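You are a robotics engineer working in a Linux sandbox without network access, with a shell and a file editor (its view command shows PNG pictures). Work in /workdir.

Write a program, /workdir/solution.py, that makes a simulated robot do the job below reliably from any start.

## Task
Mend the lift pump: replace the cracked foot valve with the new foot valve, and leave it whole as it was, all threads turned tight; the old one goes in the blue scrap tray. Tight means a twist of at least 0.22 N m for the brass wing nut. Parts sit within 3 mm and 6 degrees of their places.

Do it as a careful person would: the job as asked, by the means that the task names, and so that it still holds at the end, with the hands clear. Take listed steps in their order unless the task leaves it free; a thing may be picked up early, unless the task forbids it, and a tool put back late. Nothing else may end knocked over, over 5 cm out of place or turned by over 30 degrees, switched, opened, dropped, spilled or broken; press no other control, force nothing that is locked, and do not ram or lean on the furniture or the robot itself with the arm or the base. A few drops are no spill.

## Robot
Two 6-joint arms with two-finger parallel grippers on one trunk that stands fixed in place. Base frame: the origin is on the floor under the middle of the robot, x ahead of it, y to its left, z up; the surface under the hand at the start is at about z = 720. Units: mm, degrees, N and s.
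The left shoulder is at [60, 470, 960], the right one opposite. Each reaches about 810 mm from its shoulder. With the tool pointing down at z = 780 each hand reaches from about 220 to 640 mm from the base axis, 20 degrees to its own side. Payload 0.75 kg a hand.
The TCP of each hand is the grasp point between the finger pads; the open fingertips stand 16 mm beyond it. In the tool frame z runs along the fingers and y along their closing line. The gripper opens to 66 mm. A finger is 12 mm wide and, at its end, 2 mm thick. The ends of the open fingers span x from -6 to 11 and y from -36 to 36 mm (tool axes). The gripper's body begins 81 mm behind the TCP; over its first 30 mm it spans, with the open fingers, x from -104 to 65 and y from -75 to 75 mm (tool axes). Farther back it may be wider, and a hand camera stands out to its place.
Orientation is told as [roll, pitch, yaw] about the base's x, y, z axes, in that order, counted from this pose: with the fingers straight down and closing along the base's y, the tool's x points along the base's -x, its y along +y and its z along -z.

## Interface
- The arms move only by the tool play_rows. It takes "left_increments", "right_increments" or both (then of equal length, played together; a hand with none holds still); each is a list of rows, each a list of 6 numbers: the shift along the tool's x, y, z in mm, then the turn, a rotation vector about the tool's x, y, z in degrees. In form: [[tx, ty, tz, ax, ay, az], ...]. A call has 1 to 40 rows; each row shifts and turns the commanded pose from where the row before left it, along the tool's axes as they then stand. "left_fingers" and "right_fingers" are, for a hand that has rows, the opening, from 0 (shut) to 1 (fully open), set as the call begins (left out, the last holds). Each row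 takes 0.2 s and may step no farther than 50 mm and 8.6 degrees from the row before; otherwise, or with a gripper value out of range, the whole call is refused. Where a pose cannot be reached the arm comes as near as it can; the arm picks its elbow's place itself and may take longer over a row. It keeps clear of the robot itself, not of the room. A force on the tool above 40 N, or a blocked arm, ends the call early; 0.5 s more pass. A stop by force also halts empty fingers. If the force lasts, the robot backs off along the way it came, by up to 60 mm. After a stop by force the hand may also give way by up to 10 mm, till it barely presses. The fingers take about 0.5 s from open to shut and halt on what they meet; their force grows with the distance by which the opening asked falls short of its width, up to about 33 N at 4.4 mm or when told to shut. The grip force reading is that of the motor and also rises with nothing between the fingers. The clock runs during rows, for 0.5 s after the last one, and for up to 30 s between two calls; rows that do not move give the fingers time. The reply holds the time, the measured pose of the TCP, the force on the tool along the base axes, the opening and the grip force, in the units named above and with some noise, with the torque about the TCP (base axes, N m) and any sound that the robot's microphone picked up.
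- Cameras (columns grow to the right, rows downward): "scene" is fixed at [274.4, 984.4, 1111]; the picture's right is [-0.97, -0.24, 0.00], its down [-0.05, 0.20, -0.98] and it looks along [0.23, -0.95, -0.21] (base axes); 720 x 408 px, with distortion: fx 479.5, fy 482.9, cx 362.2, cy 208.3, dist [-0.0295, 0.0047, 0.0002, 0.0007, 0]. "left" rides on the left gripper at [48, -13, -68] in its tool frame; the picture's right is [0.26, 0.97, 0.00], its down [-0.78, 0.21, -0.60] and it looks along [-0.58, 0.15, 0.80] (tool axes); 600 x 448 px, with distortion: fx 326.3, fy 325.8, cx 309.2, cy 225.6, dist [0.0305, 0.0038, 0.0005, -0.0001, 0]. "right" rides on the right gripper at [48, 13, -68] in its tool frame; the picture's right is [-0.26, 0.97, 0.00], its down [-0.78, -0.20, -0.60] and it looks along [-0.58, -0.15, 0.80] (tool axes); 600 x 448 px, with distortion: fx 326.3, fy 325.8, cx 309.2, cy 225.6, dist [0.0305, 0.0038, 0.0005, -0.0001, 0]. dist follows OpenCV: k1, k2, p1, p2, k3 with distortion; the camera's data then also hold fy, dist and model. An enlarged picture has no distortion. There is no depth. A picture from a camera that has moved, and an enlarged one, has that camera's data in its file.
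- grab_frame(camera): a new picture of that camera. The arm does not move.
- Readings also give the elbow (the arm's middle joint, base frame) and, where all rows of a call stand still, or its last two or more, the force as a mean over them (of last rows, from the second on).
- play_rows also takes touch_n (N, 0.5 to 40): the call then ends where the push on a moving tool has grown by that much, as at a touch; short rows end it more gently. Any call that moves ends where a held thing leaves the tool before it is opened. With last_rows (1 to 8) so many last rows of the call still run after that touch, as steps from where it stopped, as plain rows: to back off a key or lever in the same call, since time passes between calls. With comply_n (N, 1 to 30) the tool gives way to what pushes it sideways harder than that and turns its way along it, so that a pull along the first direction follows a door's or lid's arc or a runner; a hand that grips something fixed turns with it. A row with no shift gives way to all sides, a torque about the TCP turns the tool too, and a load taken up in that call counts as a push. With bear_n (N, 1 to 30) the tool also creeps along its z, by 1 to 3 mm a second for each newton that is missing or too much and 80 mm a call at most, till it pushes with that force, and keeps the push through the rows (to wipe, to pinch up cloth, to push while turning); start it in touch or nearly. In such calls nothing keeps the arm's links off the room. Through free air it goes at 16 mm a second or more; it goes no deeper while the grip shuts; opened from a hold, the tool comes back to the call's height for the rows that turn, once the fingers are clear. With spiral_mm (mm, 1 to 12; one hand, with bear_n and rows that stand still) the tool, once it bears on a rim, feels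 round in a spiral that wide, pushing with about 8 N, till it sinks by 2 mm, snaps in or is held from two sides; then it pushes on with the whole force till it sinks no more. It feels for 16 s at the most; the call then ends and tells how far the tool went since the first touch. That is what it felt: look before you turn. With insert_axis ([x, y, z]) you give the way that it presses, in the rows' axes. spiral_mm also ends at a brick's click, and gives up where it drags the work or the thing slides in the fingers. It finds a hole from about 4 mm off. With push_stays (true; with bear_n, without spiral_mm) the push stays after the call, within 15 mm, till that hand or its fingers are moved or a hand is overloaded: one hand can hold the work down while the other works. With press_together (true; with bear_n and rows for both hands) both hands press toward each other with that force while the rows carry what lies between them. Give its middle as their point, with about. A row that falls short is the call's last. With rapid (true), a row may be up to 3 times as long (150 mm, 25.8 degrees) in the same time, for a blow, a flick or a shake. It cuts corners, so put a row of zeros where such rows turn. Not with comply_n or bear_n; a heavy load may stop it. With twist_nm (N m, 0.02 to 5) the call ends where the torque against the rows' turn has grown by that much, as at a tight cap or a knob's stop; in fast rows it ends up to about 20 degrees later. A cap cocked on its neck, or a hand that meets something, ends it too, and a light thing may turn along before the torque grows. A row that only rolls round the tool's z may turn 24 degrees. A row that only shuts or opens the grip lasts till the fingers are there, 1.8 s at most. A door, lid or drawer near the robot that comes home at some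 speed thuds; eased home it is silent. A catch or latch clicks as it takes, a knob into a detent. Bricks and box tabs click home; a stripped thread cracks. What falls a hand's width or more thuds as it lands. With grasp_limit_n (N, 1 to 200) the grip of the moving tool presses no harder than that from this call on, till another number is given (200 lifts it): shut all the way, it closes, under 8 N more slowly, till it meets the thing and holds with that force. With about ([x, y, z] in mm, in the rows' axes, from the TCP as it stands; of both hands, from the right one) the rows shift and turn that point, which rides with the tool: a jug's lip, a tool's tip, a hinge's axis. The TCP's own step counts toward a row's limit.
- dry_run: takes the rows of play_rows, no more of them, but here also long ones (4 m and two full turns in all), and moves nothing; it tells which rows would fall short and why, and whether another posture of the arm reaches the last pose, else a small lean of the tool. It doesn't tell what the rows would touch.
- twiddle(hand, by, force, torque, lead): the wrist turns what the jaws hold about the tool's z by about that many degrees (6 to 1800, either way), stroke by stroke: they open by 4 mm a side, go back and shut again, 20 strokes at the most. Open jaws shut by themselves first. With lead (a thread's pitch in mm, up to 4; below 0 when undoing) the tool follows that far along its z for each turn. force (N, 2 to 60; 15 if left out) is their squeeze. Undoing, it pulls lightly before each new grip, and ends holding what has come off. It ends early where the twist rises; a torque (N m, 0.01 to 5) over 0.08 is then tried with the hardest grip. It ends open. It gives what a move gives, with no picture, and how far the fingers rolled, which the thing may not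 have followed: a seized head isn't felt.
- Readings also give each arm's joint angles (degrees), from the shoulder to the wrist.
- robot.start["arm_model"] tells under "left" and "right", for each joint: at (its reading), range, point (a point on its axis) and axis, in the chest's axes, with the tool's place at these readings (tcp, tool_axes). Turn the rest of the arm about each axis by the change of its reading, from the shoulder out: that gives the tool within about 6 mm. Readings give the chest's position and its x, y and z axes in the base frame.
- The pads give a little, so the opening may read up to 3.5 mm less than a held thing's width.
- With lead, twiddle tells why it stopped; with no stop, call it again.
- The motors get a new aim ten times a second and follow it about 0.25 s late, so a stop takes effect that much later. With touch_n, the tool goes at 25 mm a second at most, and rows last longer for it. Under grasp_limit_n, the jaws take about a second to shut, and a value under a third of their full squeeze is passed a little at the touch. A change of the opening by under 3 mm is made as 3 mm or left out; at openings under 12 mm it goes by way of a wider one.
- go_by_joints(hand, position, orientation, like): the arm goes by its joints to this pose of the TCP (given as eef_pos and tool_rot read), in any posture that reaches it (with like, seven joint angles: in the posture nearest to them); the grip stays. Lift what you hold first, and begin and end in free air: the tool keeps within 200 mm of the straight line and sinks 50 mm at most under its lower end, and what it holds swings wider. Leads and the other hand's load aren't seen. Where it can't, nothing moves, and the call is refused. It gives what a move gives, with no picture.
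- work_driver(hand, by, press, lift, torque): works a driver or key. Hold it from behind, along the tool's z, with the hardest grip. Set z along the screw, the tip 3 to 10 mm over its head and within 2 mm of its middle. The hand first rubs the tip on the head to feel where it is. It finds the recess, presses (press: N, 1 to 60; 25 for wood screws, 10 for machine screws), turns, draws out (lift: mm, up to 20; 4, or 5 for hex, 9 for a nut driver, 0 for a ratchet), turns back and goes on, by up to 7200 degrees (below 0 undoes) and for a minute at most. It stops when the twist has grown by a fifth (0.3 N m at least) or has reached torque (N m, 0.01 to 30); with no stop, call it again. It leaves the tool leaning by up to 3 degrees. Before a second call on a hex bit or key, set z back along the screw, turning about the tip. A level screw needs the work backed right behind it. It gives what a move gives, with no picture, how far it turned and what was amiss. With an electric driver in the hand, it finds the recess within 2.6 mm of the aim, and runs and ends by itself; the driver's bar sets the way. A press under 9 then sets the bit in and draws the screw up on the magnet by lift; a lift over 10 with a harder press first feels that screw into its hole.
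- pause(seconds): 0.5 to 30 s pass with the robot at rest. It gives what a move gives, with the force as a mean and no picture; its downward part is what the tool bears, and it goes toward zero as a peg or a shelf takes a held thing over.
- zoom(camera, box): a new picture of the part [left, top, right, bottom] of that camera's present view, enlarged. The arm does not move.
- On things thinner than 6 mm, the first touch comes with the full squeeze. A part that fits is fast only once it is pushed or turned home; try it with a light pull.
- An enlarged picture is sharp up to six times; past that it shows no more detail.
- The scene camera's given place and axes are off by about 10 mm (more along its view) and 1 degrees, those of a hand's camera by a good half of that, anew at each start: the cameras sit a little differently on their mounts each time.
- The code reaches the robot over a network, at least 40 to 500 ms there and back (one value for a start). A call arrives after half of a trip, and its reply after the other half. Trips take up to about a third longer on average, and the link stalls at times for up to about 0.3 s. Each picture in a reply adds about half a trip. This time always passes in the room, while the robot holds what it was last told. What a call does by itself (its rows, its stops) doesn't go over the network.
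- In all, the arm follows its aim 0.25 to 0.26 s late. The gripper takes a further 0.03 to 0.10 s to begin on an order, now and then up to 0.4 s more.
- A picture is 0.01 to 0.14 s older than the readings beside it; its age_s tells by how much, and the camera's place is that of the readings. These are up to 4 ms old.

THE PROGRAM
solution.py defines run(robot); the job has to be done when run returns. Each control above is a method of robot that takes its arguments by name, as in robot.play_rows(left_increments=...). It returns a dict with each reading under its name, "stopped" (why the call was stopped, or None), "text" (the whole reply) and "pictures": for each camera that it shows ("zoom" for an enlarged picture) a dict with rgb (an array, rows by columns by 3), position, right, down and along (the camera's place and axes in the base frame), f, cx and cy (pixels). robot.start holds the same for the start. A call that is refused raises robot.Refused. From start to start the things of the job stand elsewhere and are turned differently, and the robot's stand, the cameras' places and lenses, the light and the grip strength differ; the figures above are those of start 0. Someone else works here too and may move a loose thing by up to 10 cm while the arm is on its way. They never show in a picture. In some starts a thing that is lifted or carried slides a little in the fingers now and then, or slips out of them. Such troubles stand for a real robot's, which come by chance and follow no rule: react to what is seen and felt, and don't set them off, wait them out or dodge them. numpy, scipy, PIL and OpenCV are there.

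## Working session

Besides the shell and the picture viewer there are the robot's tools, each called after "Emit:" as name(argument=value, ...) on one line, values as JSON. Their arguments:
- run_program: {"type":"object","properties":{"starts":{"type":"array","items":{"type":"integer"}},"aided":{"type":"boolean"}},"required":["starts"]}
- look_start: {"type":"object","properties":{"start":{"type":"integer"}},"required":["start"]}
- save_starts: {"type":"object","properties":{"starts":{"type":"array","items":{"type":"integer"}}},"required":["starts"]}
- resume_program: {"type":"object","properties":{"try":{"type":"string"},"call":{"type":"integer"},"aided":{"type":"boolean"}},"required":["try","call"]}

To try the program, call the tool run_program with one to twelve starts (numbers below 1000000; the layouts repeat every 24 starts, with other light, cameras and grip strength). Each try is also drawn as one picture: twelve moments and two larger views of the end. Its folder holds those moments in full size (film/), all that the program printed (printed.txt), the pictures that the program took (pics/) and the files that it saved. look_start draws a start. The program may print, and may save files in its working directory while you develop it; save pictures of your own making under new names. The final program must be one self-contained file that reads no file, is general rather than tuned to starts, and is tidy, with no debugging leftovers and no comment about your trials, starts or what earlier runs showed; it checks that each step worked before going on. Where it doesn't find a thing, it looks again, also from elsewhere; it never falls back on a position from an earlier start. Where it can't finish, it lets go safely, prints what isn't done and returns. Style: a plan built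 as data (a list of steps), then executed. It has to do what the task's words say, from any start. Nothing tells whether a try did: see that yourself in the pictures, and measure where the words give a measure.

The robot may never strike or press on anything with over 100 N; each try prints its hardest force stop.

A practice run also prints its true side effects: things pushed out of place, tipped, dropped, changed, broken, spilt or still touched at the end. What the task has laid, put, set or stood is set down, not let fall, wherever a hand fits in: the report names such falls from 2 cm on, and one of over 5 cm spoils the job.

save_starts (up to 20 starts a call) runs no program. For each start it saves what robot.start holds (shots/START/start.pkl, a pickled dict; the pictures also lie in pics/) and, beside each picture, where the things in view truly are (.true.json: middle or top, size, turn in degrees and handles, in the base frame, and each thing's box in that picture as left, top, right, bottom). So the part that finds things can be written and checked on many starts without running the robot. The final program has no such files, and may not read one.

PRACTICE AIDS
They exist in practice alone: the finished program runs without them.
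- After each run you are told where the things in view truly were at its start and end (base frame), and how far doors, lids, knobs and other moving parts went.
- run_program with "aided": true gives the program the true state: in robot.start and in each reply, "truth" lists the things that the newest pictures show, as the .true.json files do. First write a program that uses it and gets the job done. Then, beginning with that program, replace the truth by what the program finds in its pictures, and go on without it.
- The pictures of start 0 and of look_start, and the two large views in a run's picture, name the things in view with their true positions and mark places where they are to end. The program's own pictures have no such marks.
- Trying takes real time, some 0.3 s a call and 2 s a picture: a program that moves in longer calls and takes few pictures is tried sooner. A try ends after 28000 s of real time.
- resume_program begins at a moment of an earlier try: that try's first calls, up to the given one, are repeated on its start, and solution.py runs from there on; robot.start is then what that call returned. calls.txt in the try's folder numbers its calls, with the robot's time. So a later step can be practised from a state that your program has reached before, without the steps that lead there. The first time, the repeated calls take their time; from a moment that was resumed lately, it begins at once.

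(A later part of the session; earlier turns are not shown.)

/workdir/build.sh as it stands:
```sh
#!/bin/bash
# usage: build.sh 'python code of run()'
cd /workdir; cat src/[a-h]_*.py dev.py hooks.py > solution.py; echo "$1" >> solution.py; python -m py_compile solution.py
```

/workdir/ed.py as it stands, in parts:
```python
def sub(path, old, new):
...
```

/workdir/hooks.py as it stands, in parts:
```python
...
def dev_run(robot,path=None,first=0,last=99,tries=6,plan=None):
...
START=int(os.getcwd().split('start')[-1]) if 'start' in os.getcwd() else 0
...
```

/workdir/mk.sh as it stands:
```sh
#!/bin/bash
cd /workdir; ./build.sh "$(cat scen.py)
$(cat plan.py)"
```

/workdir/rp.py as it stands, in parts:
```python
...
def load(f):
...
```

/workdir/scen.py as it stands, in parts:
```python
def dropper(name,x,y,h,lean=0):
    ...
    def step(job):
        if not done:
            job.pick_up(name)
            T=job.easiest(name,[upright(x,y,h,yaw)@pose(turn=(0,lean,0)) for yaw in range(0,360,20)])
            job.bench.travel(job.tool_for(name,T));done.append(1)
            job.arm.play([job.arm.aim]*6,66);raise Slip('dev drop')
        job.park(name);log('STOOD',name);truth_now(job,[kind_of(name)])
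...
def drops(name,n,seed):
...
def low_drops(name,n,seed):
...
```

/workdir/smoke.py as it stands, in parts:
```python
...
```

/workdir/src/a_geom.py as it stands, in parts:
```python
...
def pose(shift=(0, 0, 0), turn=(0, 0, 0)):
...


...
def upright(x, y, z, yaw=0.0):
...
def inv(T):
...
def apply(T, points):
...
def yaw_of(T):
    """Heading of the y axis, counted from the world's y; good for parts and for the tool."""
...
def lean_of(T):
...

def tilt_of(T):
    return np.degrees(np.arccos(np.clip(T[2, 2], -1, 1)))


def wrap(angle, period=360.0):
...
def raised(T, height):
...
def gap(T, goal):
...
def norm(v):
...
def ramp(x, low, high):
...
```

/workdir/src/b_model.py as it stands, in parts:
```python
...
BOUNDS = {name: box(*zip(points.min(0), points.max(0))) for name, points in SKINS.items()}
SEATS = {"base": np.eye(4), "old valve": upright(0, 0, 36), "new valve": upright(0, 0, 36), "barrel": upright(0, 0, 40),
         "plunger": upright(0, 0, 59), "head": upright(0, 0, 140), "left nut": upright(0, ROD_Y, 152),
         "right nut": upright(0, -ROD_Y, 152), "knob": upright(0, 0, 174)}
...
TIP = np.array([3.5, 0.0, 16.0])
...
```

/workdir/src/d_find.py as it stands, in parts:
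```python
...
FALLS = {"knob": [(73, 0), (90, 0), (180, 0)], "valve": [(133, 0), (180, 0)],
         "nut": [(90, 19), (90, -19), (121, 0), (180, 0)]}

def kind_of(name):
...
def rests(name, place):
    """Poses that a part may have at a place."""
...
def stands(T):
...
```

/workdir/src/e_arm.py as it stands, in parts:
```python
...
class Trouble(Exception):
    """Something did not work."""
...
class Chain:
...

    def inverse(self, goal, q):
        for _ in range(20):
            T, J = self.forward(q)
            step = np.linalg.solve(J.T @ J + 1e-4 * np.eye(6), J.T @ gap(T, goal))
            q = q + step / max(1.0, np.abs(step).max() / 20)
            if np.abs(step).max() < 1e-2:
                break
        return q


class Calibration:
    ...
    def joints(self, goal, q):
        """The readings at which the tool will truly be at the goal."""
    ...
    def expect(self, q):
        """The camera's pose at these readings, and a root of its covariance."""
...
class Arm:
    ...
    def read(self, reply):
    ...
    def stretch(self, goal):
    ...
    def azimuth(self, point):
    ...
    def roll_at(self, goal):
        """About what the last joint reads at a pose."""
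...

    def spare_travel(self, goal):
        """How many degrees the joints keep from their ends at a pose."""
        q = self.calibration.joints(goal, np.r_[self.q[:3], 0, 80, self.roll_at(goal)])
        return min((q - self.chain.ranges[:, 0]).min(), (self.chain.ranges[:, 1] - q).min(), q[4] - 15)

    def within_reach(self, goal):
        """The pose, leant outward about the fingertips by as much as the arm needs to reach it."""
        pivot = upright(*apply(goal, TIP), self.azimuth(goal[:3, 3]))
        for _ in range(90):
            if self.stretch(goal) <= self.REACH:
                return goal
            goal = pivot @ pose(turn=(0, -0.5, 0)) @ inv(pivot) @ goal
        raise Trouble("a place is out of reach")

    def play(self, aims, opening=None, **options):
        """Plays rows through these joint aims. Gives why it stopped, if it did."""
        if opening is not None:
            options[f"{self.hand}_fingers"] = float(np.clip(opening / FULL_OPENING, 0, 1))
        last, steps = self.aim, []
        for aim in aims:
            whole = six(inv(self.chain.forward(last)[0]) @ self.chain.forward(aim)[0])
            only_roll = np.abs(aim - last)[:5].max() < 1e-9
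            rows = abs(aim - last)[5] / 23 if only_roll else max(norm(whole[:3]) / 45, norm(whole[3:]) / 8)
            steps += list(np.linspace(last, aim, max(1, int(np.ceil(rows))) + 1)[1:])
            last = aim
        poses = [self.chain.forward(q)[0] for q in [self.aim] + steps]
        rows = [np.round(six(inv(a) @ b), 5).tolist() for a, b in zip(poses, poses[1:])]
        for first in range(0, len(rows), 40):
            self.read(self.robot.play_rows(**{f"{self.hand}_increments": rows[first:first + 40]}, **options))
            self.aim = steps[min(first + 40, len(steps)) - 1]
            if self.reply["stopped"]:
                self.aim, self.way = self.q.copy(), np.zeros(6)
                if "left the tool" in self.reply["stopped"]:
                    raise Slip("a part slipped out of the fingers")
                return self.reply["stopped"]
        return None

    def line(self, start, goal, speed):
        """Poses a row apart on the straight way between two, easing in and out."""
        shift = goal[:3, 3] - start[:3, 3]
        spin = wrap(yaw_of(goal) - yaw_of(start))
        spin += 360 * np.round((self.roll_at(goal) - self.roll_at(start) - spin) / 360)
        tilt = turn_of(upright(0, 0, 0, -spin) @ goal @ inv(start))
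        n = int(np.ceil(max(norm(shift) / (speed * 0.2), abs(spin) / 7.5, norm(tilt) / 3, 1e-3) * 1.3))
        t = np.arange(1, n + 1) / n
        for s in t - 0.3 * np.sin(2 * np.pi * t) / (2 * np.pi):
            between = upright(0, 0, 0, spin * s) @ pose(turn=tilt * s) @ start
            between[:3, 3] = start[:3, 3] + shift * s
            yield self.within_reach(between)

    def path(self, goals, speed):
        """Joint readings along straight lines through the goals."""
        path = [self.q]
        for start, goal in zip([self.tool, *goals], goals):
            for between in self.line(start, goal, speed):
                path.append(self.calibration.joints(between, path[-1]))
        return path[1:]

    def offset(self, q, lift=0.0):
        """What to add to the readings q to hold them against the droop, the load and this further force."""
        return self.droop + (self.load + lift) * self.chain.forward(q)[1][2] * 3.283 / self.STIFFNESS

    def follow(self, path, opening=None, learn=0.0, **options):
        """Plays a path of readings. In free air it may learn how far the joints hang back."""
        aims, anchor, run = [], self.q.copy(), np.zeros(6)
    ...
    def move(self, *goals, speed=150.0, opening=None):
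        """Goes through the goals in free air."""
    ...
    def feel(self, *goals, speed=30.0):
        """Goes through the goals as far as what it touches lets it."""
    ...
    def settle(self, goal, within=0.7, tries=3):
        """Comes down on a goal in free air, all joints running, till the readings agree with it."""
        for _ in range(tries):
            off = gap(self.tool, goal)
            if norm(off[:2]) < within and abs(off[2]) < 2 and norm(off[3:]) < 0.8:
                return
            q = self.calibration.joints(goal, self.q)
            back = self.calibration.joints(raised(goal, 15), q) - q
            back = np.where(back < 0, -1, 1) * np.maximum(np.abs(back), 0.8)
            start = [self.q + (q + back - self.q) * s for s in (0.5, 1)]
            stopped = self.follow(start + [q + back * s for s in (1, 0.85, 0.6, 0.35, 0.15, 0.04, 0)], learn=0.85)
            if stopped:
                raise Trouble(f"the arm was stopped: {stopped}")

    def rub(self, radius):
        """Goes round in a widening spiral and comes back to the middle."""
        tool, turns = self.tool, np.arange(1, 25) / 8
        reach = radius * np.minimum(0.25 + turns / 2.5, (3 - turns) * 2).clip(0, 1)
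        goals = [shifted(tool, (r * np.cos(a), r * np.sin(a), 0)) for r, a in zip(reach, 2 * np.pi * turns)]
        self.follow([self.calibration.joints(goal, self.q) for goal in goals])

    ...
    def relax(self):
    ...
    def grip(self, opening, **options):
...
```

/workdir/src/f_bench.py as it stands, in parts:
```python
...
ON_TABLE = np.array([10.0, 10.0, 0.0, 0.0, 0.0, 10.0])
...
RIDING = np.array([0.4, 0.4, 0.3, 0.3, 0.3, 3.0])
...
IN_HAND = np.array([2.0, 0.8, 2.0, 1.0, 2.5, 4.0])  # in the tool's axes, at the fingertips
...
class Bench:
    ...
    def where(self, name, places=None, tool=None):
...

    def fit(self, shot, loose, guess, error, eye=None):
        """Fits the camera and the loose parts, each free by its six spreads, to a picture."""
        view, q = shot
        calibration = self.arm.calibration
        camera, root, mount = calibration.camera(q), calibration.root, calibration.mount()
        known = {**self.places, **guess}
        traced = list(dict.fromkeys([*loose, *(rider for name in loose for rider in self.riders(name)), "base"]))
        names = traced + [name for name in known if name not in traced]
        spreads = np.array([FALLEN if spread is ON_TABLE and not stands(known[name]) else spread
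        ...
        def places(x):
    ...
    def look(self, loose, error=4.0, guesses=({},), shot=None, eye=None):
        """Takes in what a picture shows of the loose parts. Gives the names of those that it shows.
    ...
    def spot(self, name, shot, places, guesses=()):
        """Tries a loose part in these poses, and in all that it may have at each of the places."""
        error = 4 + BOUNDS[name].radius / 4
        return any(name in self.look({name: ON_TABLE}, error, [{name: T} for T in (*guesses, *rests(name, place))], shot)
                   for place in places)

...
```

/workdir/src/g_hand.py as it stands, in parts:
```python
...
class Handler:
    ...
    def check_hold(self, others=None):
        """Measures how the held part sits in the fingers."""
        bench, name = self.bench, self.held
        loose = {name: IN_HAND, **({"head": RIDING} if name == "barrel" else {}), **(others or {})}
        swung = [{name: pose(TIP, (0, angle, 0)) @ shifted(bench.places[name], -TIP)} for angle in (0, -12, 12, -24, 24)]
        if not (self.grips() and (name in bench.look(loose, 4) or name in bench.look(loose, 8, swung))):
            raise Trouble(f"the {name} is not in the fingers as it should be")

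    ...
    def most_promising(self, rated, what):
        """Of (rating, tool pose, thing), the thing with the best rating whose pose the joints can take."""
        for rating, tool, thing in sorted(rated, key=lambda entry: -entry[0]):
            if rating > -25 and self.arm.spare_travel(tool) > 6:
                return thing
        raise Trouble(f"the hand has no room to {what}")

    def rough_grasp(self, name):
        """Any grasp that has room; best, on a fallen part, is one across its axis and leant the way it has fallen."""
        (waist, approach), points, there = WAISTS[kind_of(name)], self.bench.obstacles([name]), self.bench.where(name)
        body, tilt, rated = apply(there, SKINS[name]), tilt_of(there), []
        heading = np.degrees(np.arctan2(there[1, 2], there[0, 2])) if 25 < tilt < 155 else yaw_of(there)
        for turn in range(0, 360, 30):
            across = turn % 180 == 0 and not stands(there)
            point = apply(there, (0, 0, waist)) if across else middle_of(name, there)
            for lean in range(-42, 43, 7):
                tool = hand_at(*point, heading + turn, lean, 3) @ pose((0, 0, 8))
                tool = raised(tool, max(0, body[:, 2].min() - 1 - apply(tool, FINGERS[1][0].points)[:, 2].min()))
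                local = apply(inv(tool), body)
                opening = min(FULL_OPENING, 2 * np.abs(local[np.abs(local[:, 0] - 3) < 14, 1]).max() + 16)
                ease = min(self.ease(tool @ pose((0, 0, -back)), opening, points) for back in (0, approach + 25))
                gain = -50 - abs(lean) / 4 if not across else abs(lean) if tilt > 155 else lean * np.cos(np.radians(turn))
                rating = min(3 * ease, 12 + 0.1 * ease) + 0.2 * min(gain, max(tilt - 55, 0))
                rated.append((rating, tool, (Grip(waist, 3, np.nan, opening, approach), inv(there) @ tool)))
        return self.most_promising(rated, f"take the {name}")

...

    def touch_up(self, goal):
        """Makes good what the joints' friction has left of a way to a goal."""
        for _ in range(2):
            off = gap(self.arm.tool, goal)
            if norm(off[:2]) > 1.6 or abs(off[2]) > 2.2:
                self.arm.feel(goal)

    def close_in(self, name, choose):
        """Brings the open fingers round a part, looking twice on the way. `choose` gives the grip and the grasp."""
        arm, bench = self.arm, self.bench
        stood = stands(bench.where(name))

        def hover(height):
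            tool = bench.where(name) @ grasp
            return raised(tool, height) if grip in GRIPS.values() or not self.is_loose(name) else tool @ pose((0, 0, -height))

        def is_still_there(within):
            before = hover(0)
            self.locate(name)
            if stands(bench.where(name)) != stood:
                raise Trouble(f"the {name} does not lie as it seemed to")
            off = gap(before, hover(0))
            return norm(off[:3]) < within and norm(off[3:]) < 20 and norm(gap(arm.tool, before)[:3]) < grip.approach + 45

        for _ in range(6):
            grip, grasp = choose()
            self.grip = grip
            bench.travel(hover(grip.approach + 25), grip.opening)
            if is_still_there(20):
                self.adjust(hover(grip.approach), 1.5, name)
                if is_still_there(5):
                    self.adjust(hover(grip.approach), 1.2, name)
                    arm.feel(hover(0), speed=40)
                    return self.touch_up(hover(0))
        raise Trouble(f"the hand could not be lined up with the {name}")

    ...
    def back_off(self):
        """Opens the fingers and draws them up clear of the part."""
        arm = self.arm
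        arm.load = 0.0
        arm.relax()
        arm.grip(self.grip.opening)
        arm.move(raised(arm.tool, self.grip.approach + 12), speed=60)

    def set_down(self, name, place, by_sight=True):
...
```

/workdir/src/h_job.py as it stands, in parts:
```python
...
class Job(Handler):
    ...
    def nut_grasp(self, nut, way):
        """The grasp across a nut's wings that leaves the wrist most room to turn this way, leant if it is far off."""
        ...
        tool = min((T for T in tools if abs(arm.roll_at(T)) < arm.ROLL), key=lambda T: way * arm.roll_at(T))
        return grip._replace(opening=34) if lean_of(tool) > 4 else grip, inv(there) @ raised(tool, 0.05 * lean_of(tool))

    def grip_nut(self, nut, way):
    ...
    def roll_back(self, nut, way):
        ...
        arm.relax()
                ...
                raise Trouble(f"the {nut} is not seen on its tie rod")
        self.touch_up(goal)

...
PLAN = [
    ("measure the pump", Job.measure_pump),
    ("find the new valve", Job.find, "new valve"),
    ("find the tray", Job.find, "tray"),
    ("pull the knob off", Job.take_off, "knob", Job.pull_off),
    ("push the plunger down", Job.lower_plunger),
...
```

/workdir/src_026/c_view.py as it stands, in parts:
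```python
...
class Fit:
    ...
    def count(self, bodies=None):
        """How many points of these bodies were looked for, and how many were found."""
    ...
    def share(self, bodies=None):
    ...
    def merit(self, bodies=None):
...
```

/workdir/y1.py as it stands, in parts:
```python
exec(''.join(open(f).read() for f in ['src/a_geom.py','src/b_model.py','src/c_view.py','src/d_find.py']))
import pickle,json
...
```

```bash
cd /workdir && cat > e1.py <<'EOF'
from ed import *
sub('src/a_geom.py','def tilt_of(T):','''def swing_of(T):
    """The turn that leans the tool from straight down to this pose."""
    axis = np.cross((0, 0, -1), T[:3, 2])
    return axis * lean_of(T) / (norm(axis) + 1e-12)


def tilt_of(T):''')
between('src/e_arm.py','    def within_reach(','    def play(','''    def within_reach(self, goal):
        """The pose, leant outward about the fingertips by as much as the arm needs to reach it."""
        pivot = upright(*apply(goal, TIP), self.azimuth(goal[:3, 3]))
        for _ in range(30):
            excess = self.stretch(goal) - self.REACH
            if excess < 0.02:
                return goal
            goal = pivot @ pose(turn=(0, -min(excess / 3.8, 3), 0)) @ inv(pivot) @ goal
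            if lean_of(goal) > 60:
                break
        raise Trouble("a place is out of reach")

''')
between('src/e_arm.py','    def line(','    def offset(','''    def line(self, start, goal, speed):
        """Poses a row apart on the straight way between two; between far different leans the tool comes upright."""
        shift, swings = goal[:3, 3] - start[:3, 3], (swing_of(start), swing_of(goal))
        level = [pose(turn=-swing) @ T for swing, T in zip(swings, (start, goal))]
        spin = wrap(yaw_of(level[1]) - yaw_of(level[0]))
        spin += 360 * np.round((self.roll_at(level[1]) - self.roll_at(level[0]) - spin) / 360)
        change = norm(swings[1] - swings[0])
        dip = ramp(change, 20, 40)
        n = int(np.ceil(max(norm(shift) / (speed * 0.2), abs(spin) / 7.5, change * (1 + dip) / 3, 1e-3) * 1.3))
        t = np.arange(1, n + 1) / n
        for s in t - 0.3 * np.sin(2 * np.pi * t) / (2 * np.pi):
            swing = (swings[0] * (1 - s) + swings[1] * s) * (1 - dip * np.sin(np.pi * s))
            between = pose(turn=swing) @ upright(0, 0, 0, spin * s) @ level[0]
            between[:3, 3] = start[:3, 3] + shift * s
            yield self.within_reach(between)

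    def path(self, goals, speed):
        """Joint readings along straight lines through the goals."""
        path = [self.q]
        for start, goal in zip([self.tool, *goals], goals):
            for between in self.line(start, goal, speed):
                path.append(self.calibration.joints(between, path[-1]))
        if min(map(self.chain.spare, path[1:])) < min(self.chain.spare(self.q), 0) - 1:
            raise Trouble("the joints cannot go that way")
        return path[1:]

''')
sub('src/e_arm.py','''    def inverse(self''','''    def spare(self, q):
        """How many degrees the joints keep from their ends, and the wrist from being straight."""
        return min((q - self.ranges[:, 0]).min(), (self.ranges[:, 1] - q).min(), q[4] - 12)

    def inverse(self''')
between('src/e_arm.py','    def spare_travel(','    def within_reach(','''    def can_take(self, goal):
        """Whether the joints keep well clear of their ends at a pose."""
        return self.chain.spare(self.calibration.joints(goal, np.r_[self.q[:3], 0, 80, self.roll_at(goal)])) > 10

''')
sub('src/e_arm.py','back = self.calibration.joints(raised(goal, 15), q) - q\n            back = np.where(back < 0, -1, 1)','back = self.calibration.joints(self.within_reach(raised(goal, 15)), q) - q\n            back = np.where(back < -0.05, -1, 1)')
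sub('src/e_arm.py','    def rub(','''    def touch_up(self, goal):
        """Makes good what the joints' friction has left of a way to a goal."""
        for _ in range(3):
            off = gap(self.tool, goal)
            if norm(off[:2]) < 1.6 and abs(off[2]) < 2:
                return
            missing = self.calibration.joints(goal, self.q) - self.q
            self.droop += 0.6 * missing.clip(-0.5, 0.5) * (np.sign(missing) == self.way)
            self.feel(goal)

    def rub(''')
between('src/g_hand.py','    def touch_up(','    def close_in(','')
sub('src/g_hand.py','return self.touch_up(hover(0))','return arm.touch_up(hover(0))')
sub('src/h_job.py','        self.touch_up(goal)','        arm.touch_up(goal)')
sub('src/g_hand.py','if rating > -25 and self.arm.spare_travel(tool) > 6:','if rating > -25 and self.arm.can_take(tool) and self.arm.can_take(raised(tool, 40)):')
sub('src/g_hand.py','            across = turn % 180 == 0 and not stands(there)','            across = not stands(there) and (turn % 180 == 0 or tilt > 155 and kind_of(name) != "nut")')
sub('src/d_find.py','"nut": [(90, 19), (90, -19), (121, 0), (180, 0)]','"nut": [(44, 90), (90, 19), (90, -19), (121, 0), (180, 0)]')
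sub('src/h_job.py','''        return grip._replace(opening=34) if lean_of(tool) > 4 else grip, inv(there) @ raised(tool, 0.05 * lean_of(tool))
''','''        if lean_of(tool) < 4:
            return grip, inv(there) @ tool
        deeper = np.clip(there[2, 3] - SEATS[nut][2, 3] - 0.05 * lean_of(tool), -1.5, 2)
        return grip._replace(opening=34), inv(there) @ arm.within_reach(raised(tool, -deeper))
''')
sub('src/f_bench.py','''        error = 4 + BOUNDS[name].radius / 4
        return any(name in self.look({name: ON_TABLE}, error, [{name: T} for T in (*guesses, *rests(name, place))], shot)
''','''        error, loose = 4 + BOUNDS[name].radius / 4, self.with_head(name, ON_TABLE)
        return any(name in self.look(loose, error, [{name: T} for T in (*guesses, *rests(name, place))], shot)
''')
sub('src/f_bench.py','''    def fit(self''','''    def with_head(self, name, spread):
        """What is loose when a part is: the head has some play on the barrel that carries it."""
        return {name: spread, **({"head": RIDING} if self.carriers.get("head") == name else {})}

    def fit(self''')
sub('src/g_hand.py','''loose = {name: IN_HAND, **({"head": RIDING} if name == "barrel" else {}), **(others or {})}''','''loose = {**bench.with_head(name, IN_HAND), **(others or {})}''')
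sub('src/g_hand.py','''        """Opens the fingers and draws them up clear of the part."""
        arm = self.arm
        arm.load = 0.0
        arm.relax()
        arm.grip(self.grip.opening)
        arm.move(raised(arm.tool, self.grip.approach + 12), speed=60)
''','''        """Opens the fingers and draws them up clear of the part. Empty ones, which could jam, open afterward."""
        arm = self.arm
        arm.load = 0.0
        arm.relax()
        if arm.opening > 3 and arm.grip(self.grip.opening) < self.grip.opening - 4:
            arm.grip(arm.opening - 3)
        arm.move(raised(arm.tool, self.grip.approach + 12), speed=60)
        if arm.opening < self.grip.opening - 4:
            arm.grip(self.grip.opening)
''')
EOF
python e1.py; ./mk.sh; cat > y3.py <<'EOF'
exec(open('rp.py').read())
import collections
for f in sorted(glob.glob('runs/029_start31/look*')+glob.glob('runs/029_start55/look*')+glob.glob('runs/026_start1*/look*')):
    r=pickle.load(open(f,'rb'))
    if list(r['loose'].items())[:1]!=[('barrel','ON_TABLE')]: continue
    j,shot,r=load(f);b=j.bench;T=b.where('barrel')
    if 'start31' in f and abs(yaw_of(T))>90: 
        T=T@upright(0,0,0,180);b.places['head']=upright(0,0,0,180)@b.places['head'];b.places['barrel']=T
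    b.arm.calibration.expect(shot[1]);out=[]
    for G in (T,T@upright(0,0,0,180)):
        fit=b.fit(shot,b.with_head('barrel',ON_TABLE),{'barrel':G},4+BOUNDS['barrel'].radius/4);o=fit.own['barrel']
        out.append((round(fit.merit(o)),round(fit.share(o),2),fit.count([0])))
    print(f[5:],out)
EOF
python y3.py
```

```text
026_start1/look0284_54.pkl [(266, 0.9, (60, 60)), (163, 0.67, (82, 13))]
026_start1/look0333_69.pkl [(259, 0.91, (53, 51)), (145, 0.66, (70, 5))]
026_start1/look0336_70.pkl [(272, 0.86, (62, 59)), (188, 0.69, (92, 11))]
026_start10/look0308_59.pkl [(268, 0.89, (57, 55)), (159, 0.66, (83, 9))]
026_start10/look0356_74.pkl [(259, 0.9, (48, 46)), (144, 0.65, (62, 1))]
026_start10/look0359_75.pkl [(283, 0.88, (65, 63)), (165, 0.65, (93, 13))]
026_start11/look0283_54.pkl [(291, 0.95, (50, 50)), (191, 0.73, (68, 0))]
026_start11/look0331_69.pkl [(269, 0.95, (51, 50)), (179, 0.74, (62, 1))]
026_start11/look0334_70.pkl [(299, 0.94, (49, 49)), (211, 0.75, (63, 1))]
026_start12/look0307_56.pkl [(294, 0.92, (56, 53)), (198, 0.73, (78, 11))]
026_start12/look0371_74.pkl [(246, 0.86, (85, 63)), (124, 0.62, (70, 2))]
026_start12/look0374_75.pkl [(242, 0.79, (92, 70)), (121, 0.6, (67, 4))]
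026_start13/look0288_53.pkl [(298, 0.95, (67, 62)), (213, 0.76, (92, 24))]
026_start13/look0336_68.pkl [(283, 0.95, (61, 57)), (205, 0.77, (75, 16))]
026_start13/look0339_69.pkl [(316, 0.95, (68, 60)), (234, 0.77, (100, 23))]
026_start14/look0294_56.pkl [(261, 0.89, (70, 60)), (164, 0.68, (89, 12))]
026_start14/look0340_71.pkl [(248, 0.89, (58, 54)), (155, 0.68, (81, 11))]
026_start14/look0343_72.pkl [(270, 0.87, (70, 60)), (167, 0.67, (92, 13))]
029_start31/look0424_84.pkl [(254, 0.86, (86, 73)), (178, 0.74, (64, 15))]
029_start31/look0478_101.pkl [(273, 0.89, (93, 86)), (170, 0.72, (78, 17))]
029_start31/look0480_102.pkl [(279, 0.92, (84, 71)), (164, 0.71, (63, 9))]
029_start31/look0482_103.pkl [(299, 0.88, (96, 80)), (162, 0.68, (65, 4))]
029_start55/look0378_71.pkl [(294, 0.93, (88, 72)), (178, 0.73, (64, 3))]
029_start55/look0451_90.pkl [(277, 0.91, (88, 71)), (163, 0.72, (62, 2))]
029_start55/look0454_91.pkl [(292, 0.88, (101, 75)), (173, 0.69, (77, 4))]
```

```bash
cd /workdir && cat > plan.py <<'EOF'
def run(robot):
    if START in (16,19): dev_run(robot,plan=PLAN[:5]+low_drops('knob',6,START))
    elif START in (20,21,5): dev_run(robot,plan=PLAN[:6]+drops('left nut',6,START))
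    else: dev_run(robot)
EOF
sed -i 's/            T=job.easiest(name,\[upright(x,y,h,yaw)@pose(turn=(0,lean,0)) for yaw in range(0,360,20)\])/            T=job.easiest(name,[T for T in [upright(x,y,h,yaw)@pose(turn=(0,lean,0)) for yaw in range(0,360,20)] if job.arm.can_take(job.tool_for(name,T))])/' scen.py; ./mk.sh; grep -n can_take scen.py | cut -c1-80; python smoke.py
```

```text
6:            T=job.easiest(name,[T for T in [upright(x,y,h,yaw)@pose(turn=(0,le
ckpt ok
```

Emit:
run_program(starts=[7,31,55,16,19,20,21,5,15,22,23,27], aided=true)

```text
start 7: the program ran to its end; ended at 2215 s after 1027 calls; force stops 0; side effects: none; picture: runs/030_start7/film.png
truly, at the start (base frame, mm): new foot valve middle [416.0, -46.0, 732.0], turned 129.0 degrees; pump barrel middle [539.0, -143.0, 810.0], turned -135.0 degrees; pump plunger middle [555.0, -159.0, 844.0], turned -135.0 degrees; pump head middle [555.0, -159.0, 872.0], turned -135.0 degrees; brass wing nut middle [592.0, -122.0, 884.0], turned -135.0 degrees; brass wing nut middle [518.0, -196.0, 884.0], turned -135.0 degrees; red pump knob middle [555.0, -159.0, 913.0], turned -135.0 degrees; blue scrap tray top [276.0, -332.0, 724.0], turned -135.0 degrees; blue scrap tray middle [276.0, -332.0, 734.0], turned -135.0 degrees
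truly, at the end (base frame, mm): new foot valve middle [554.0, -159.0, 767.0], turned 89.0 degrees; pump barrel middle [540.0, -143.0, 810.0], turned -135.0 degrees; pump plunger middle [555.0, -160.0, 845.0], turned -135.0 degrees; pump head middle [554.0, -160.0, 873.0], turned -135.0 degrees; brass wing nut middle [592.0, -122.0, 888.0], turned 12.0 degrees; brass wing nut middle [518.0, -196.0, 883.0], turned 52.0 degrees; red pump knob middle [377.0, -145.0, 738.0], turned -118.0 degrees; cracked foot valve middle [286.0, -319.0, 736.0], turned -120.0 degrees; leaflet middle [793.0, -250.0, 853.0], turned -136.0 degrees; blue scrap tray middle [276.0, -332.0, 734.0], turned -135.0 degrees
trouble 5 the left nut is not in the fingers as it should be
trouble 5 the left nut is not in the fingers as it should be
trouble 11 a part slipped out of the fingers
trouble 11 the left nut is not in the fingers as it should be
trouble 15 the left nut is tight but not down
trouble 15 the left nut is tight but not down
trouble 15 the left nut is tight but not down
trouble 15 the left nut is tight but not down
trouble 15 the left nut is tight but not down
trouble 15 the left nut is tight but not down
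failed 15 screw the left wing nut tight

start 31: the program ran to its end; ended at 981 s after 437 calls; force stops 0; side effects: none; picture: runs/030_start31/film.png
truly, at the start (base frame, mm): new foot valve middle [416.0, -46.0, 732.0], turned 129.0 degrees; pump barrel middle [539.0, -143.0, 810.0], turned -135.0 degrees; pump plunger middle [555.0, -159.0, 844.0], turned -135.0 degrees; pump head middle [555.0, -159.0, 872.0], turned -135.0 degrees; brass wing nut middle [592.0, -122.0, 884.0], turned -135.0 degrees; brass wing nut middle [518.0, -196.0, 884.0], turned -135.0 degrees; red pump knob middle [555.0, -159.0, 913.0], turned -135.0 degrees; blue scrap tray top [276.0, -332.0, 724.0], turned -135.0 degrees; blue scrap tray middle [276.0, -332.0, 734.0], turned -135.0 degrees
truly, at the end (base frame, mm): new foot valve middle [416.0, -46.0, 732.0], turned 129.0 degrees; pump barrel middle [538.0, -143.0, 810.0], turned -135.0 degrees; pump plunger middle [555.0, -160.0, 845.0], turned -137.0 degrees; pump head middle [555.0, -160.0, 872.0], turned -135.0 degrees; brass wing nut middle [579.0, -145.0, 880.0], turned -45.0 degrees; brass wing nut middle [518.0, -196.0, 884.0], turned -135.0 degrees; red pump knob middle [380.0, -145.0, 738.0], turned -118.0 degrees; blue scrap tray top [276.0, -332.0, 724.0], turned -135.0 degrees; blue scrap tray middle [276.0, -332.0, 734.0], turned -135.0 degrees
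trouble 5 the left nut does not lie as it seemed to
trouble 5 the left nut is nowhere to be seen
trouble 5 the left nut is nowhere to be seen
trouble 5 the left nut is nowhere to be seen
trouble 5 the left nut is nowhere to be seen
trouble 5 the left nut is nowhere to be seen
failed 5 unscrew the left wing nut

start 55: the program ran to its end; ended at 1628 s after 817 calls; force stops 0; side effects: none; picture: runs/030_start55/film.png
truly, at the start (base frame, mm): new foot valve middle [416.0, -46.0, 732.0], turned 129.0 degrees; pump barrel middle [539.0, -143.0, 810.0], turned -135.0 degrees; pump head middle [555.0, -159.0, 872.0], turned -135.0 degrees; brass wing nut middle [592.0, -122.0, 884.0], turned -135.0 degrees; brass wing nut middle [518.0, -196.0, 884.0], turned -135.0 degrees; red pump knob middle [555.0, -159.0, 913.0], turned -135.0 degrees; blue scrap tray top [276.0, -332.0, 724.0], turned -135.0 degrees; blue scrap tray middle [276.0, -332.0, 734.0], turned -135.0 degrees
truly, at the end (base frame, mm): new foot valve middle [555.0, -160.0, 767.0], turned 2.0 degrees; pump barrel middle [540.0, -143.0, 810.0], turned -135.0 degrees; pump plunger middle [556.0, -160.0, 845.0], turned -139.0 degrees; pump head middle [555.0, -159.0, 872.0], turned -135.0 degrees; brass wing nut middle [592.0, -122.0, 885.0], turned 90.0 degrees; brass wing nut middle [518.0, -196.0, 884.0], turned -62.0 degrees; red pump knob middle [556.0, -160.0, 913.0], turned -136.0 degrees; cracked foot valve middle [286.0, -317.0, 736.0], turned -44.0 degrees; blue scrap tray middle [276.0, -332.0, 734.0], turned -135.0 degrees; leaflet middle [793.0, -250.0, 853.0], turned -136.0 degrees
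trouble 3 a part slipped out of the fingers
trouble 5 the fingers missed the left nut
trouble 5 a part slipped out of the fingers
trouble 7 the barrel does not come up
done

start 16: the program ran to its end; ended at 428 s after 184 calls; force stops 0; side effects: none; picture: runs/030_start16/film.png
truly, at the start (base frame, mm): new foot valve middle [351.0, 443.0, 732.0], turned 23.0 degrees; pump barrel middle [432.0, 280.0, 810.0], turned -90.0 degrees; pump plunger middle [455.0, 280.0, 844.0], turned -90.0 degrees; pump head middle [455.0, 280.0, 872.0], turned -90.0 degrees; brass wing nut middle [455.0, 332.0, 884.0], turned -90.0 degrees; brass wing nut middle [455.0, 228.0, 884.0], turned -90.0 degrees; red pump knob middle [455.0, 280.0, 913.0], turned -90.0 degrees; blue scrap tray top [380.0, -40.0, 724.0], turned -90.0 degrees; pale roller middle [470.0, -547.0, 793.0], turned -90.0 degrees; pale roller middle [470.0, -625.0, 793.0], turned -90.0 degrees; brass bush middle [345.0, -540.0, 731.0], turned -90.0 degrees; brass bush middle [275.0, -546.0, 731.0], turned -90.0 degrees; brass bush middle [345.0, -608.0, 731.0], turned -90.0 degrees; roller holder middle [470.0, -625.0, 734.0], turned -90.0 degrees; dark king roller middle [470.0, -703.0, 805.0], turned -90.0 degrees; brass bush middle [275.0, -614.0, 731.0], turned -90.0 degrees
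truly, at the end (base frame, mm): new foot valve middle [351.0, 443.0, 732.0], turned 23.0 degrees; pump barrel middle [432.0, 280.0, 810.0], turned -90.0 degrees; pump plunger middle [455.0, 280.0, 844.0], turned -90.0 degrees; pump head middle [455.0, 280.0, 872.0], turned -90.0 degrees; brass wing nut middle [455.0, 332.0, 884.0], turned -90.0 degrees; brass wing nut middle [455.0, 228.0, 884.0], turned -90.0 degrees; red pump knob middle [169.0, 408.0, 736.0], turned -124.0 degrees; blue scrap tray top [380.0, -40.0, 724.0], turned -90.0 degrees; pale roller middle [470.0, -547.0, 793.0], turned -90.0 degrees; pale roller middle [470.0, -625.0, 793.0], turned -90.0 degrees; brass bush middle [345.0, -540.0, 731.0], turned -90.0 degrees; brass bush middle [275.0, -546.0, 731.0], turned -90.0 degrees; brass bush middle [345.0, -608.0, 731.0], turned -90.0 degrees; roller holder middle [470.0, -625.0, 734.0], turned -90.0 degrees; dark king roller middle [470.0, -703.0, 805.0], turned -90.0 degrees; brass bush middle [275.0, -614.0, 731.0], turned -90.0 degrees
trouble 5 dev drop
trouble 6 dev drop
trouble 6 the hand has no room to take the knob
trouble 6 the hand has no room to take the knob
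trouble 6 the knob is nowhere to be seen
trouble 6 the knob is nowhere to be seen
trouble 6 the arm did not get to where it was sent
failed 6 drop knob -169 75 41 -36

start 19: the program ran to its end; ended at 930 s after 353 calls; force stops 1, the hardest at 40 N; side effects: none; picture: runs/030_start19/film.png
truly, at the start (base frame, mm): new foot valve middle [303.0, 319.0, 732.0], turned -178.0 degrees; pump barrel middle [432.0, 330.0, 810.0], turned -90.0 degrees; pump head middle [455.0, 330.0, 872.0], turned -90.0 degrees; brass wing nut middle [455.0, 382.0, 884.0], turned -90.0 degrees; brass wing nut middle [455.0, 278.0, 884.0], turned -90.0 degrees; red pump knob middle [455.0, 330.0, 913.0], turned -90.0 degrees; blue scrap tray top [380.0, 10.0, 724.0], turned -90.0 degrees; pale roller middle [470.0, -497.0, 793.0], turned -90.0 degrees; pale roller middle [470.0, -575.0, 793.0], turned -90.0 degrees; brass bush middle [345.0, -490.0, 731.0], turned -90.0 degrees; brass bush middle [345.0, -558.0, 731.0], turned -90.0 degrees; dark king roller middle [470.0, -653.0, 805.0], turned -90.0 degrees; roller holder middle [470.0, -575.0, 734.0], turned -90.0 degrees; brass bush middle [345.0, -626.0, 731.0], turned -90.0 degrees; wing nut middle [300.0, -715.0, 733.0], turned -20.0 degrees
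truly, at the end (base frame, mm): new foot valve middle [303.0, 318.0, 732.0], turned -178.0 degrees; pump barrel middle [432.0, 330.0, 810.0], turned -90.0 degrees; pump plunger middle [456.0, 330.0, 845.0], turned -90.0 degrees; pump head middle [456.0, 330.0, 872.0], turned -90.0 degrees; brass wing nut middle [455.0, 382.0, 884.0], turned -90.0 degrees; brass wing nut middle [455.0, 278.0, 884.0], turned -90.0 degrees; red pump knob middle [381.0, 547.0, 738.0], turned -108.0 degrees; blue scrap tray top [380.0, 10.0, 724.0], turned -90.0 degrees; pale roller middle [470.0, -497.0, 793.0], turned -90.0 degrees; pale roller middle [470.0, -575.0, 793.0], turned -90.0 degrees; brass bush middle [345.0, -490.0, 731.0], turned -90.0 degrees; brass bush middle [345.0, -558.0, 731.0], turned -90.0 degrees; dark king roller middle [470.0, -653.0, 805.0], turned -90.0 degrees; roller holder middle [470.0, -575.0, 734.0], turned -90.0 degrees; brass bush middle [345.0, -626.0, 731.0], turned -90.0 degrees; leaflet middle [680.0, 314.0, 853.0], turned -81.0 degrees
trouble 5 dev drop
trouble 6 dev drop
trouble 7 dev drop
trouble 8 dev drop
trouble 9 dev drop
trouble 10 dev drop
trouble 10 the arm was stopped: stopped in row 3 (left hand): the force on the tool passed its limit at 40 N (the readings are from after the stop); the commanded pose is now the measured one
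done

start 20: the program ran to its end; ended at 1582 s after 562 calls; force stops 0; side effects: none; picture: runs/030_start20/film.png
truly, at the start (base frame, mm): new foot valve middle [303.0, 236.0, 732.0], turned 156.0 degrees; pump barrel middle [432.0, 280.0, 810.0], turned -90.0 degrees; pump head middle [455.0, 280.0, 872.0], turned -90.0 degrees; brass wing nut middle [455.0, 332.0, 884.0], turned -90.0 degrees; brass wing nut middle [455.0, 228.0, 884.0], turned -90.0 degrees; red pump knob middle [455.0, 280.0, 913.0], turned -90.0 degrees; blue scrap tray top [380.0, -40.0, 724.0], turned -90.0 degrees; pale roller middle [470.0, -547.0, 793.0], turned -90.0 degrees; pale roller middle [470.0, -625.0, 793.0], turned -90.0 degrees; brass bush middle [345.0, -540.0, 731.0], turned -90.0 degrees; brass bush middle [275.0, -546.0, 731.0], turned -90.0 degrees; brass bush middle [345.0, -608.0, 731.0], turned -90.0 degrees; roller holder middle [470.0, -625.0, 734.0], turned -90.0 degrees; dark king roller middle [470.0, -703.0, 805.0], turned -90.0 degrees; brass bush middle [275.0, -614.0, 731.0], turned -90.0 degrees; brass bush middle [345.0, -676.0, 731.0], turned -90.0 degrees
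truly, at the end (base frame, mm): pump barrel middle [432.0, 278.0, 810.0], turned -84.0 degrees; pump plunger middle [455.0, 281.0, 845.0], turned -84.0 degrees; pump head middle [454.0, 280.0, 872.0], turned -90.0 degrees; brass wing nut middle [454.0, 551.0, 733.0], turned 72.0 degrees; brass wing nut middle [455.0, 228.0, 884.0], turned -90.0 degrees; red pump knob middle [396.0, 457.0, 738.0], turned -65.0 degrees; blue scrap tray top [380.0, -40.0, 724.0], turned -90.0 degrees; pale roller middle [470.0, -547.0, 793.0], turned -90.0 degrees; pale roller middle [470.0, -625.0, 793.0], turned -90.0 degrees; brass bush middle [345.0, -540.0, 731.0], turned -90.0 degrees; brass bush middle [275.0, -546.0, 731.0], turned -90.0 degrees; brass bush middle [345.0, -608.0, 731.0], turned -90.0 degrees; roller holder middle [470.0, -625.0, 734.0], turned -90.0 degrees; dark king roller middle [470.0, -703.0, 805.0], turned -90.0 degrees; brass bush middle [275.0, -614.0, 731.0], turned -90.0 degrees; brass bush middle [345.0, -676.0, 731.0], turned -90.0 degrees
trouble 6 dev drop
trouble 7 dev drop
trouble 8 dev drop
trouble 9 dev drop
trouble 10 dev drop
trouble 10 the left nut does not lie as it seemed to
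trouble 11 dev drop
trouble 11 the left nut does not lie as it seemed to
done

start 21: the program ran to its end; ended at 1029 s after 431 calls; force stops 4, the hardest at 50 N; side effects: none; picture: runs/030_start21/film.png
truly, at the start (base frame, mm): new foot valve middle [389.0, 350.0, 732.0], turned 29.0 degrees; pump barrel middle [532.0, 280.0, 810.0], turned -90.0 degrees; pump plunger middle [555.0, 280.0, 844.0], turned -90.0 degrees; pump head middle [555.0, 280.0, 872.0], turned -90.0 degrees; brass wing nut middle [555.0, 332.0, 884.0], turned -90.0 degrees; brass wing nut middle [555.0, 228.0, 884.0], turned -90.0 degrees; red pump knob middle [555.0, 280.0, 913.0], turned -90.0 degrees; blue scrap tray top [480.0, -40.0, 724.0], turned -90.0 degrees; blue scrap tray middle [480.0, -40.0, 734.0], turned -90.0 degrees
truly, at the end (base frame, mm): new foot valve middle [389.0, 350.0, 732.0], turned 29.0 degrees; pump barrel middle [531.0, 280.0, 810.0], turned -90.0 degrees; pump plunger middle [554.0, 280.0, 845.0], turned -90.0 degrees; pump head middle [554.0, 279.0, 872.0], turned -90.0 degrees; brass wing nut middle [500.0, 527.0, 733.0], turned 163.0 degrees; brass wing nut middle [555.0, 228.0, 884.0], turned -90.0 degrees; red pump knob middle [423.0, 165.0, 738.0], turned -110.0 degrees; blue scrap tray top [480.0, -40.0, 724.0], turned -90.0 degrees; brass bush middle [375.0, -546.0, 731.0], turned -90.0 degrees; brass bush middle [445.0, -540.0, 731.0], turned -90.0 degrees; pale roller middle [570.0, -547.0, 793.0], turned -90.0 degrees; brass bush middle [375.0, -614.0, 731.0], turned -90.0 degrees; brass bush middle [445.0, -608.0, 731.0], turned -90.0 degrees; pale roller middle [570.0, -625.0, 793.0], turned -90.0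 degrees; brass bush middle [375.0, -682.0, 731.0], turned -90.0 degrees; brass bush middle [445.0, -676.0, 731.0], turned -90.0 degrees
trouble 6 dev drop
trouble 7 dev drop
trouble 8 dev drop
trouble 8 a part slipped out of the fingers
trouble 9 dev drop
trouble 10 dev drop
trouble 10 the joints cannot go that way
trouble 10 the joints cannot go that way
trouble 10 the joints cannot go that way
trouble 10 the joints cannot go that way
trouble 10 the joints cannot go that way
failed 10 drop left nut -32 108 190 0

start 5: the program ran to its end; ended at 433 s after 226 calls; force stops 0; side effects: lift nut0 is still touched; picture: runs/030_start5/film.png
truly, at the start (base frame, mm): new foot valve middle [348.0, 363.0, 732.0], turned -8.0 degrees; pump barrel middle [482.0, 330.0, 810.0], turned -90.0 degrees; pump head middle [505.0, 330.0, 872.0], turned -90.0 degrees; brass wing nut middle [505.0, 382.0, 884.0], turned -90.0 degrees; brass wing nut middle [505.0, 278.0, 884.0], turned -90.0 degrees; red pump knob middle [505.0, 330.0, 913.0], turned -90.0 degrees; blue scrap tray top [430.0, 10.0, 724.0], turned -90.0 degrees; pale roller middle [520.0, -497.0, 793.0], turned -90.0 degrees; brass bush middle [395.0, -490.0, 731.0], turned -90.0 degrees; pale roller middle [520.0, -575.0, 793.0], turned -90.0 degrees; brass bush middle [325.0, -496.0, 731.0], turned -90.0 degrees; brass bush middle [395.0, -558.0, 731.0], turned -90.0 degrees; brass bush middle [325.0, -564.0, 731.0], turned -90.0 degrees; dark king roller middle [520.0, -653.0, 805.0], turned -90.0 degrees; brass bush middle [395.0, -626.0, 731.0], turned -90.0 degrees; roller holder middle [520.0, -575.0, 734.0], turned -90.0 degrees
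truly, at the end (base frame, mm): new foot valve middle [348.0, 363.0, 732.0], turned -8.0 degrees; pump barrel middle [482.0, 330.0, 810.0], turned -90.0 degrees; pump plunger middle [505.0, 330.0, 844.0], turned -91.0 degrees; pump head middle [505.0, 330.0, 872.0], turned -90.0 degrees; brass wing nut middle [414.0, 415.0, 798.0], turned 167.0 degrees; brass wing nut middle [505.0, 278.0, 884.0], turned -90.0 degrees; red pump knob middle [372.0, 212.0, 738.0], turned -110.0 degrees; blue scrap tray top [430.0, 10.0, 724.0], turned -90.0 degrees; pale roller middle [520.0, -497.0, 793.0], turned -90.0 degrees; brass bush middle [395.0, -490.0, 731.0], turned -90.0 degrees; pale roller middle [520.0, -575.0, 793.0], turned -90.0 degrees; brass bush middle [395.0, -558.0, 731.0], turned -90.0 degrees; brass bush middle [325.0, -564.0, 731.0], turned -90.0 degrees; dark king roller middle [520.0, -653.0, 805.0], turned -90.0 degrees; brass bush middle [395.0, -626.0, 731.0], turned -90.0 degrees; roller holder middle [520.0, -575.0, 734.0], turned -90.0 degrees
trouble 6 dev drop
trouble 6 a part slipped out of the fingers
trouble 6 the joints cannot go that way
trouble 6 the joints cannot go that way
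trouble 6 the joints cannot go that way
trouble 6 the joints cannot go that way
failed 6 drop left nut -110 73 102 -5

start 15: the program ran to its end; ended at 1059 s after 626 calls; force stops 0; side effects: none; picture: runs/030_start15/film.png
truly, at the start (base frame, mm): new foot valve middle [353.0, 268.0, 732.0], turned 154.0 degrees; pump barrel middle [532.0, 280.0, 810.0], turned -90.0 degrees; pump head middle [555.0, 280.0, 872.0], turned -90.0 degrees; brass wing nut middle [555.0, 332.0, 884.0], turned -90.0 degrees; brass wing nut middle [555.0, 228.0, 884.0], turned -90.0 degrees; red pump knob middle [555.0, 280.0, 913.0], turned -90.0 degrees; blue scrap tray top [480.0, -40.0, 724.0], turned -90.0 degrees; blue scrap tray middle [480.0, -40.0, 734.0], turned -90.0 degrees
truly, at the end (base frame, mm): pump barrel middle [531.0, 281.0, 810.0], turned -89.0 degrees; pump plunger middle [554.0, 281.0, 844.0], turned -90.0 degrees; pump head middle [554.0, 280.0, 872.0], turned -90.0 degrees; brass wing nut middle [555.0, 332.0, 884.0], turned 42.0 degrees; brass wing nut middle [555.0, 228.0, 884.0], turned -30.0 degrees; red pump knob middle [554.0, 280.0, 913.0], turned -90.0 degrees; cracked foot valve middle [486.0, -26.0, 736.0], turned -105.0 degrees; blue scrap tray top [480.0, -40.0, 724.0], turned -90.0 degrees; brass bush middle [375.0, -546.0, 731.0], turned -90.0 degrees; brass bush middle [445.0, -540.0, 731.0], turned -90.0 degrees; pale roller middle [570.0, -547.0, 793.0], turned -90.0 degrees; brass bush middle [375.0, -614.0, 731.0], turned -90.0 degrees; brass bush middle [445.0, -608.0, 731.0], turned -90.0 degrees; pale roller middle [570.0, -625.0, 793.0], turned -90.0 degrees; leaflet middle [743.0, 327.0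, 853.0], turned -76.0 degrees; brass bush middle [375.0, -682.0, 731.0], turned -90.0 degrees
done

start 22: the program ran to its end; ended at 1108 s after 642 calls; force stops 0; side effects: none; picture: runs/030_start22/film.png
truly, at the start (base frame, mm): new foot valve middle [370.0, 385.0, 732.0], turned 99.0 degrees; pump barrel middle [532.0, 280.0, 810.0], turned -90.0 degrees; pump plunger middle [555.0, 280.0, 844.0], turned -90.0 degrees; pump head middle [555.0, 280.0, 872.0], turned -90.0 degrees; brass wing nut middle [555.0, 332.0, 884.0], turned -90.0 degrees; brass wing nut middle [555.0, 228.0, 884.0], turned -90.0 degrees; red pump knob middle [555.0, 280.0, 913.0], turned -90.0 degrees; blue scrap tray top [480.0, -40.0, 724.0], turned -90.0 degrees; brass bush middle [375.0, -546.0, 731.0], turned -90.0 degrees; brass bush middle [445.0, -540.0, 731.0], turned -90.0 degrees; pale roller middle [570.0, -547.0, 793.0], turned -90.0 degrees; brass bush middle [375.0, -614.0, 731.0], turned -90.0 degrees; brass bush middle [445.0, -608.0, 731.0], turned -90.0 degrees; pale roller middle [570.0, -625.0, 793.0], turned -90.0 degrees; brass bush middle [445.0, -676.0, 731.0], turned -90.0 degrees; brass bush middle [375.0, -682.0, 731.0], turned -90.0 degrees
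truly, at the end (base frame, mm): pump barrel middle [532.0, 281.0, 810.0], turned -90.0 degrees; pump plunger middle [555.0, 281.0, 844.0], turned -89.0 degrees; pump head middle [555.0, 281.0, 872.0], turned -90.0 degrees; brass wing nut middle [555.0, 332.0, 884.0], turned 21.0 degrees; brass wing nut middle [555.0, 228.0, 884.0], turned -1.0 degrees; red pump knob middle [555.0, 281.0, 913.0], turned -87.0 degrees; cracked foot valve middle [477.0, -28.0, 736.0], turned -17.0 degrees; blue scrap tray top [480.0, -40.0, 724.0], turned -90.0 degrees; brass bush middle [375.0, -546.0, 731.0], turned -90.0 degrees; brass bush middle [445.0, -540.0, 731.0], turned -90.0 degrees; pale roller middle [570.0, -547.0, 793.0], turned -90.0 degrees; brass bush middle [375.0, -614.0, 731.0], turned -90.0 degrees; brass bush middle [445.0, -608.0, 731.0], turned -90.0 degrees; pale roller middle [570.0, -625.0, 793.0], turned -90.0 degrees; brass bush middle [445.0, -676.0, 731.0], turned -90.0 degrees; brass bush middle [375.0, -682.0, 731.0], turned -90.0 degrees
done

start 23: the program ran to its end; ended at 1220 s after 649 calls; force stops 0; side effects: none; picture: runs/030_start23/film.png
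truly, at the start (base frame, mm): new foot valve middle [351.0, 274.0, 732.0], turned 95.0 degrees; pump barrel middle [532.0, 280.0, 810.0], turned -90.0 degrees; pump head middle [555.0, 280.0, 872.0], turned -90.0 degrees; brass wing nut middle [555.0, 332.0, 884.0], turned -90.0 degrees; brass wing nut middle [555.0, 228.0, 884.0], turned -90.0 degrees; red pump knob middle [555.0, 280.0, 913.0], turned -90.0 degrees; blue scrap tray top [480.0, -40.0, 724.0], turned -90.0 degrees; blue scrap tray middle [480.0, -40.0, 734.0], turned -90.0 degrees
truly, at the end (base frame, mm): pump barrel middle [533.0, 281.0, 810.0], turned -90.0 degrees; pump plunger middle [556.0, 281.0, 844.0], turned -90.0 degrees; pump head middle [556.0, 280.0, 872.0], turned -90.0 degrees; brass wing nut middle [555.0, 332.0, 884.0], turned 32.0 degrees; brass wing nut middle [555.0, 228.0, 884.0], turned -18.0 degrees; red pump knob middle [555.0, 281.0, 913.0], turned -86.0 degrees; cracked foot valve middle [491.0, -62.0, 736.0], turned 74.0 degrees; blue scrap tray top [480.0, -40.0, 724.0], turned -90.0 degrees; brass bush middle [375.0, -546.0, 731.0], turned -90.0 degrees; brass bush middle [445.0, -540.0, 731.0], turned -90.0 degrees; pale roller middle [570.0, -547.0, 793.0], turned -90.0 degrees; brass bush middle [375.0, -614.0, 731.0], turned -90.0 degrees; brass bush middle [445.0, -608.0, 731.0], turned -90.0 degrees; pale roller middle [570.0, -625.0, 793.0], turned -90.0 degrees; brass bush middle [375.0, -682.0, 731.0], turned -90.0 degrees; brass bush middle [445.0, -676.0, 731.0], turned -90.0 degrees
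done

start 27: the program ran to its end; ended at 1161 s after 649 calls; force stops 0; side effects: none; picture: runs/030_start27/film.png
truly, at the start (base frame, mm): new foot valve middle [333.0, 363.0, 732.0], turned 94.0 degrees; pump barrel middle [432.0, 280.0, 810.0], turned -90.0 degrees; pump head middle [455.0, 280.0, 872.0], turned -90.0 degrees; brass wing nut middle [455.0, 332.0, 884.0], turned -90.0 degrees; brass wing nut middle [455.0, 228.0, 884.0], turned -90.0 degrees; red pump knob middle [455.0, 280.0, 913.0], turned -90.0 degrees; blue scrap tray top [380.0, -40.0, 724.0], turned -90.0 degrees; blue scrap tray middle [380.0, -40.0, 734.0], turned -90.0 degrees
truly, at the end (base frame, mm): pump barrel middle [431.0, 280.0, 810.0], turned -90.0 degrees; pump plunger middle [454.0, 280.0, 844.0], turned -90.0 degrees; pump head middle [454.0, 280.0, 872.0], turned -90.0 degrees; brass wing nut middle [455.0, 332.0, 884.0], turned -53.0 degrees; brass wing nut middle [455.0, 228.0, 884.0], turned -92.0 degrees; red pump knob middle [454.0, 280.0, 913.0], turned -93.0 degrees; cracked foot valve middle [381.0, -26.0, 736.0], turned 179.0 degrees; pale roller middle [470.0, -547.0, 793.0], turned -90.0 degrees; brass bush middle [345.0, -540.0, 731.0], turned -90.0 degrees; pale roller middle [470.0, -625.0, 793.0], turned -90.0 degrees; brass bush middle [345.0, -608.0, 731.0], turned -90.0 degrees; roller holder middle [470.0, -625.0, 734.0], turned -90.0 degrees; dark king roller middle [470.0, -703.0, 805.0], turned -90.0 degrees; brass bush middle [345.0, -676.0, 731.0], turned -90.0 degrees; brass bush middle [275.0, -682.0, 731.0], turned -90.0 degrees; leaflet middle [675.0, 360.0, 853.0], turned -85.0 degrees
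done
```

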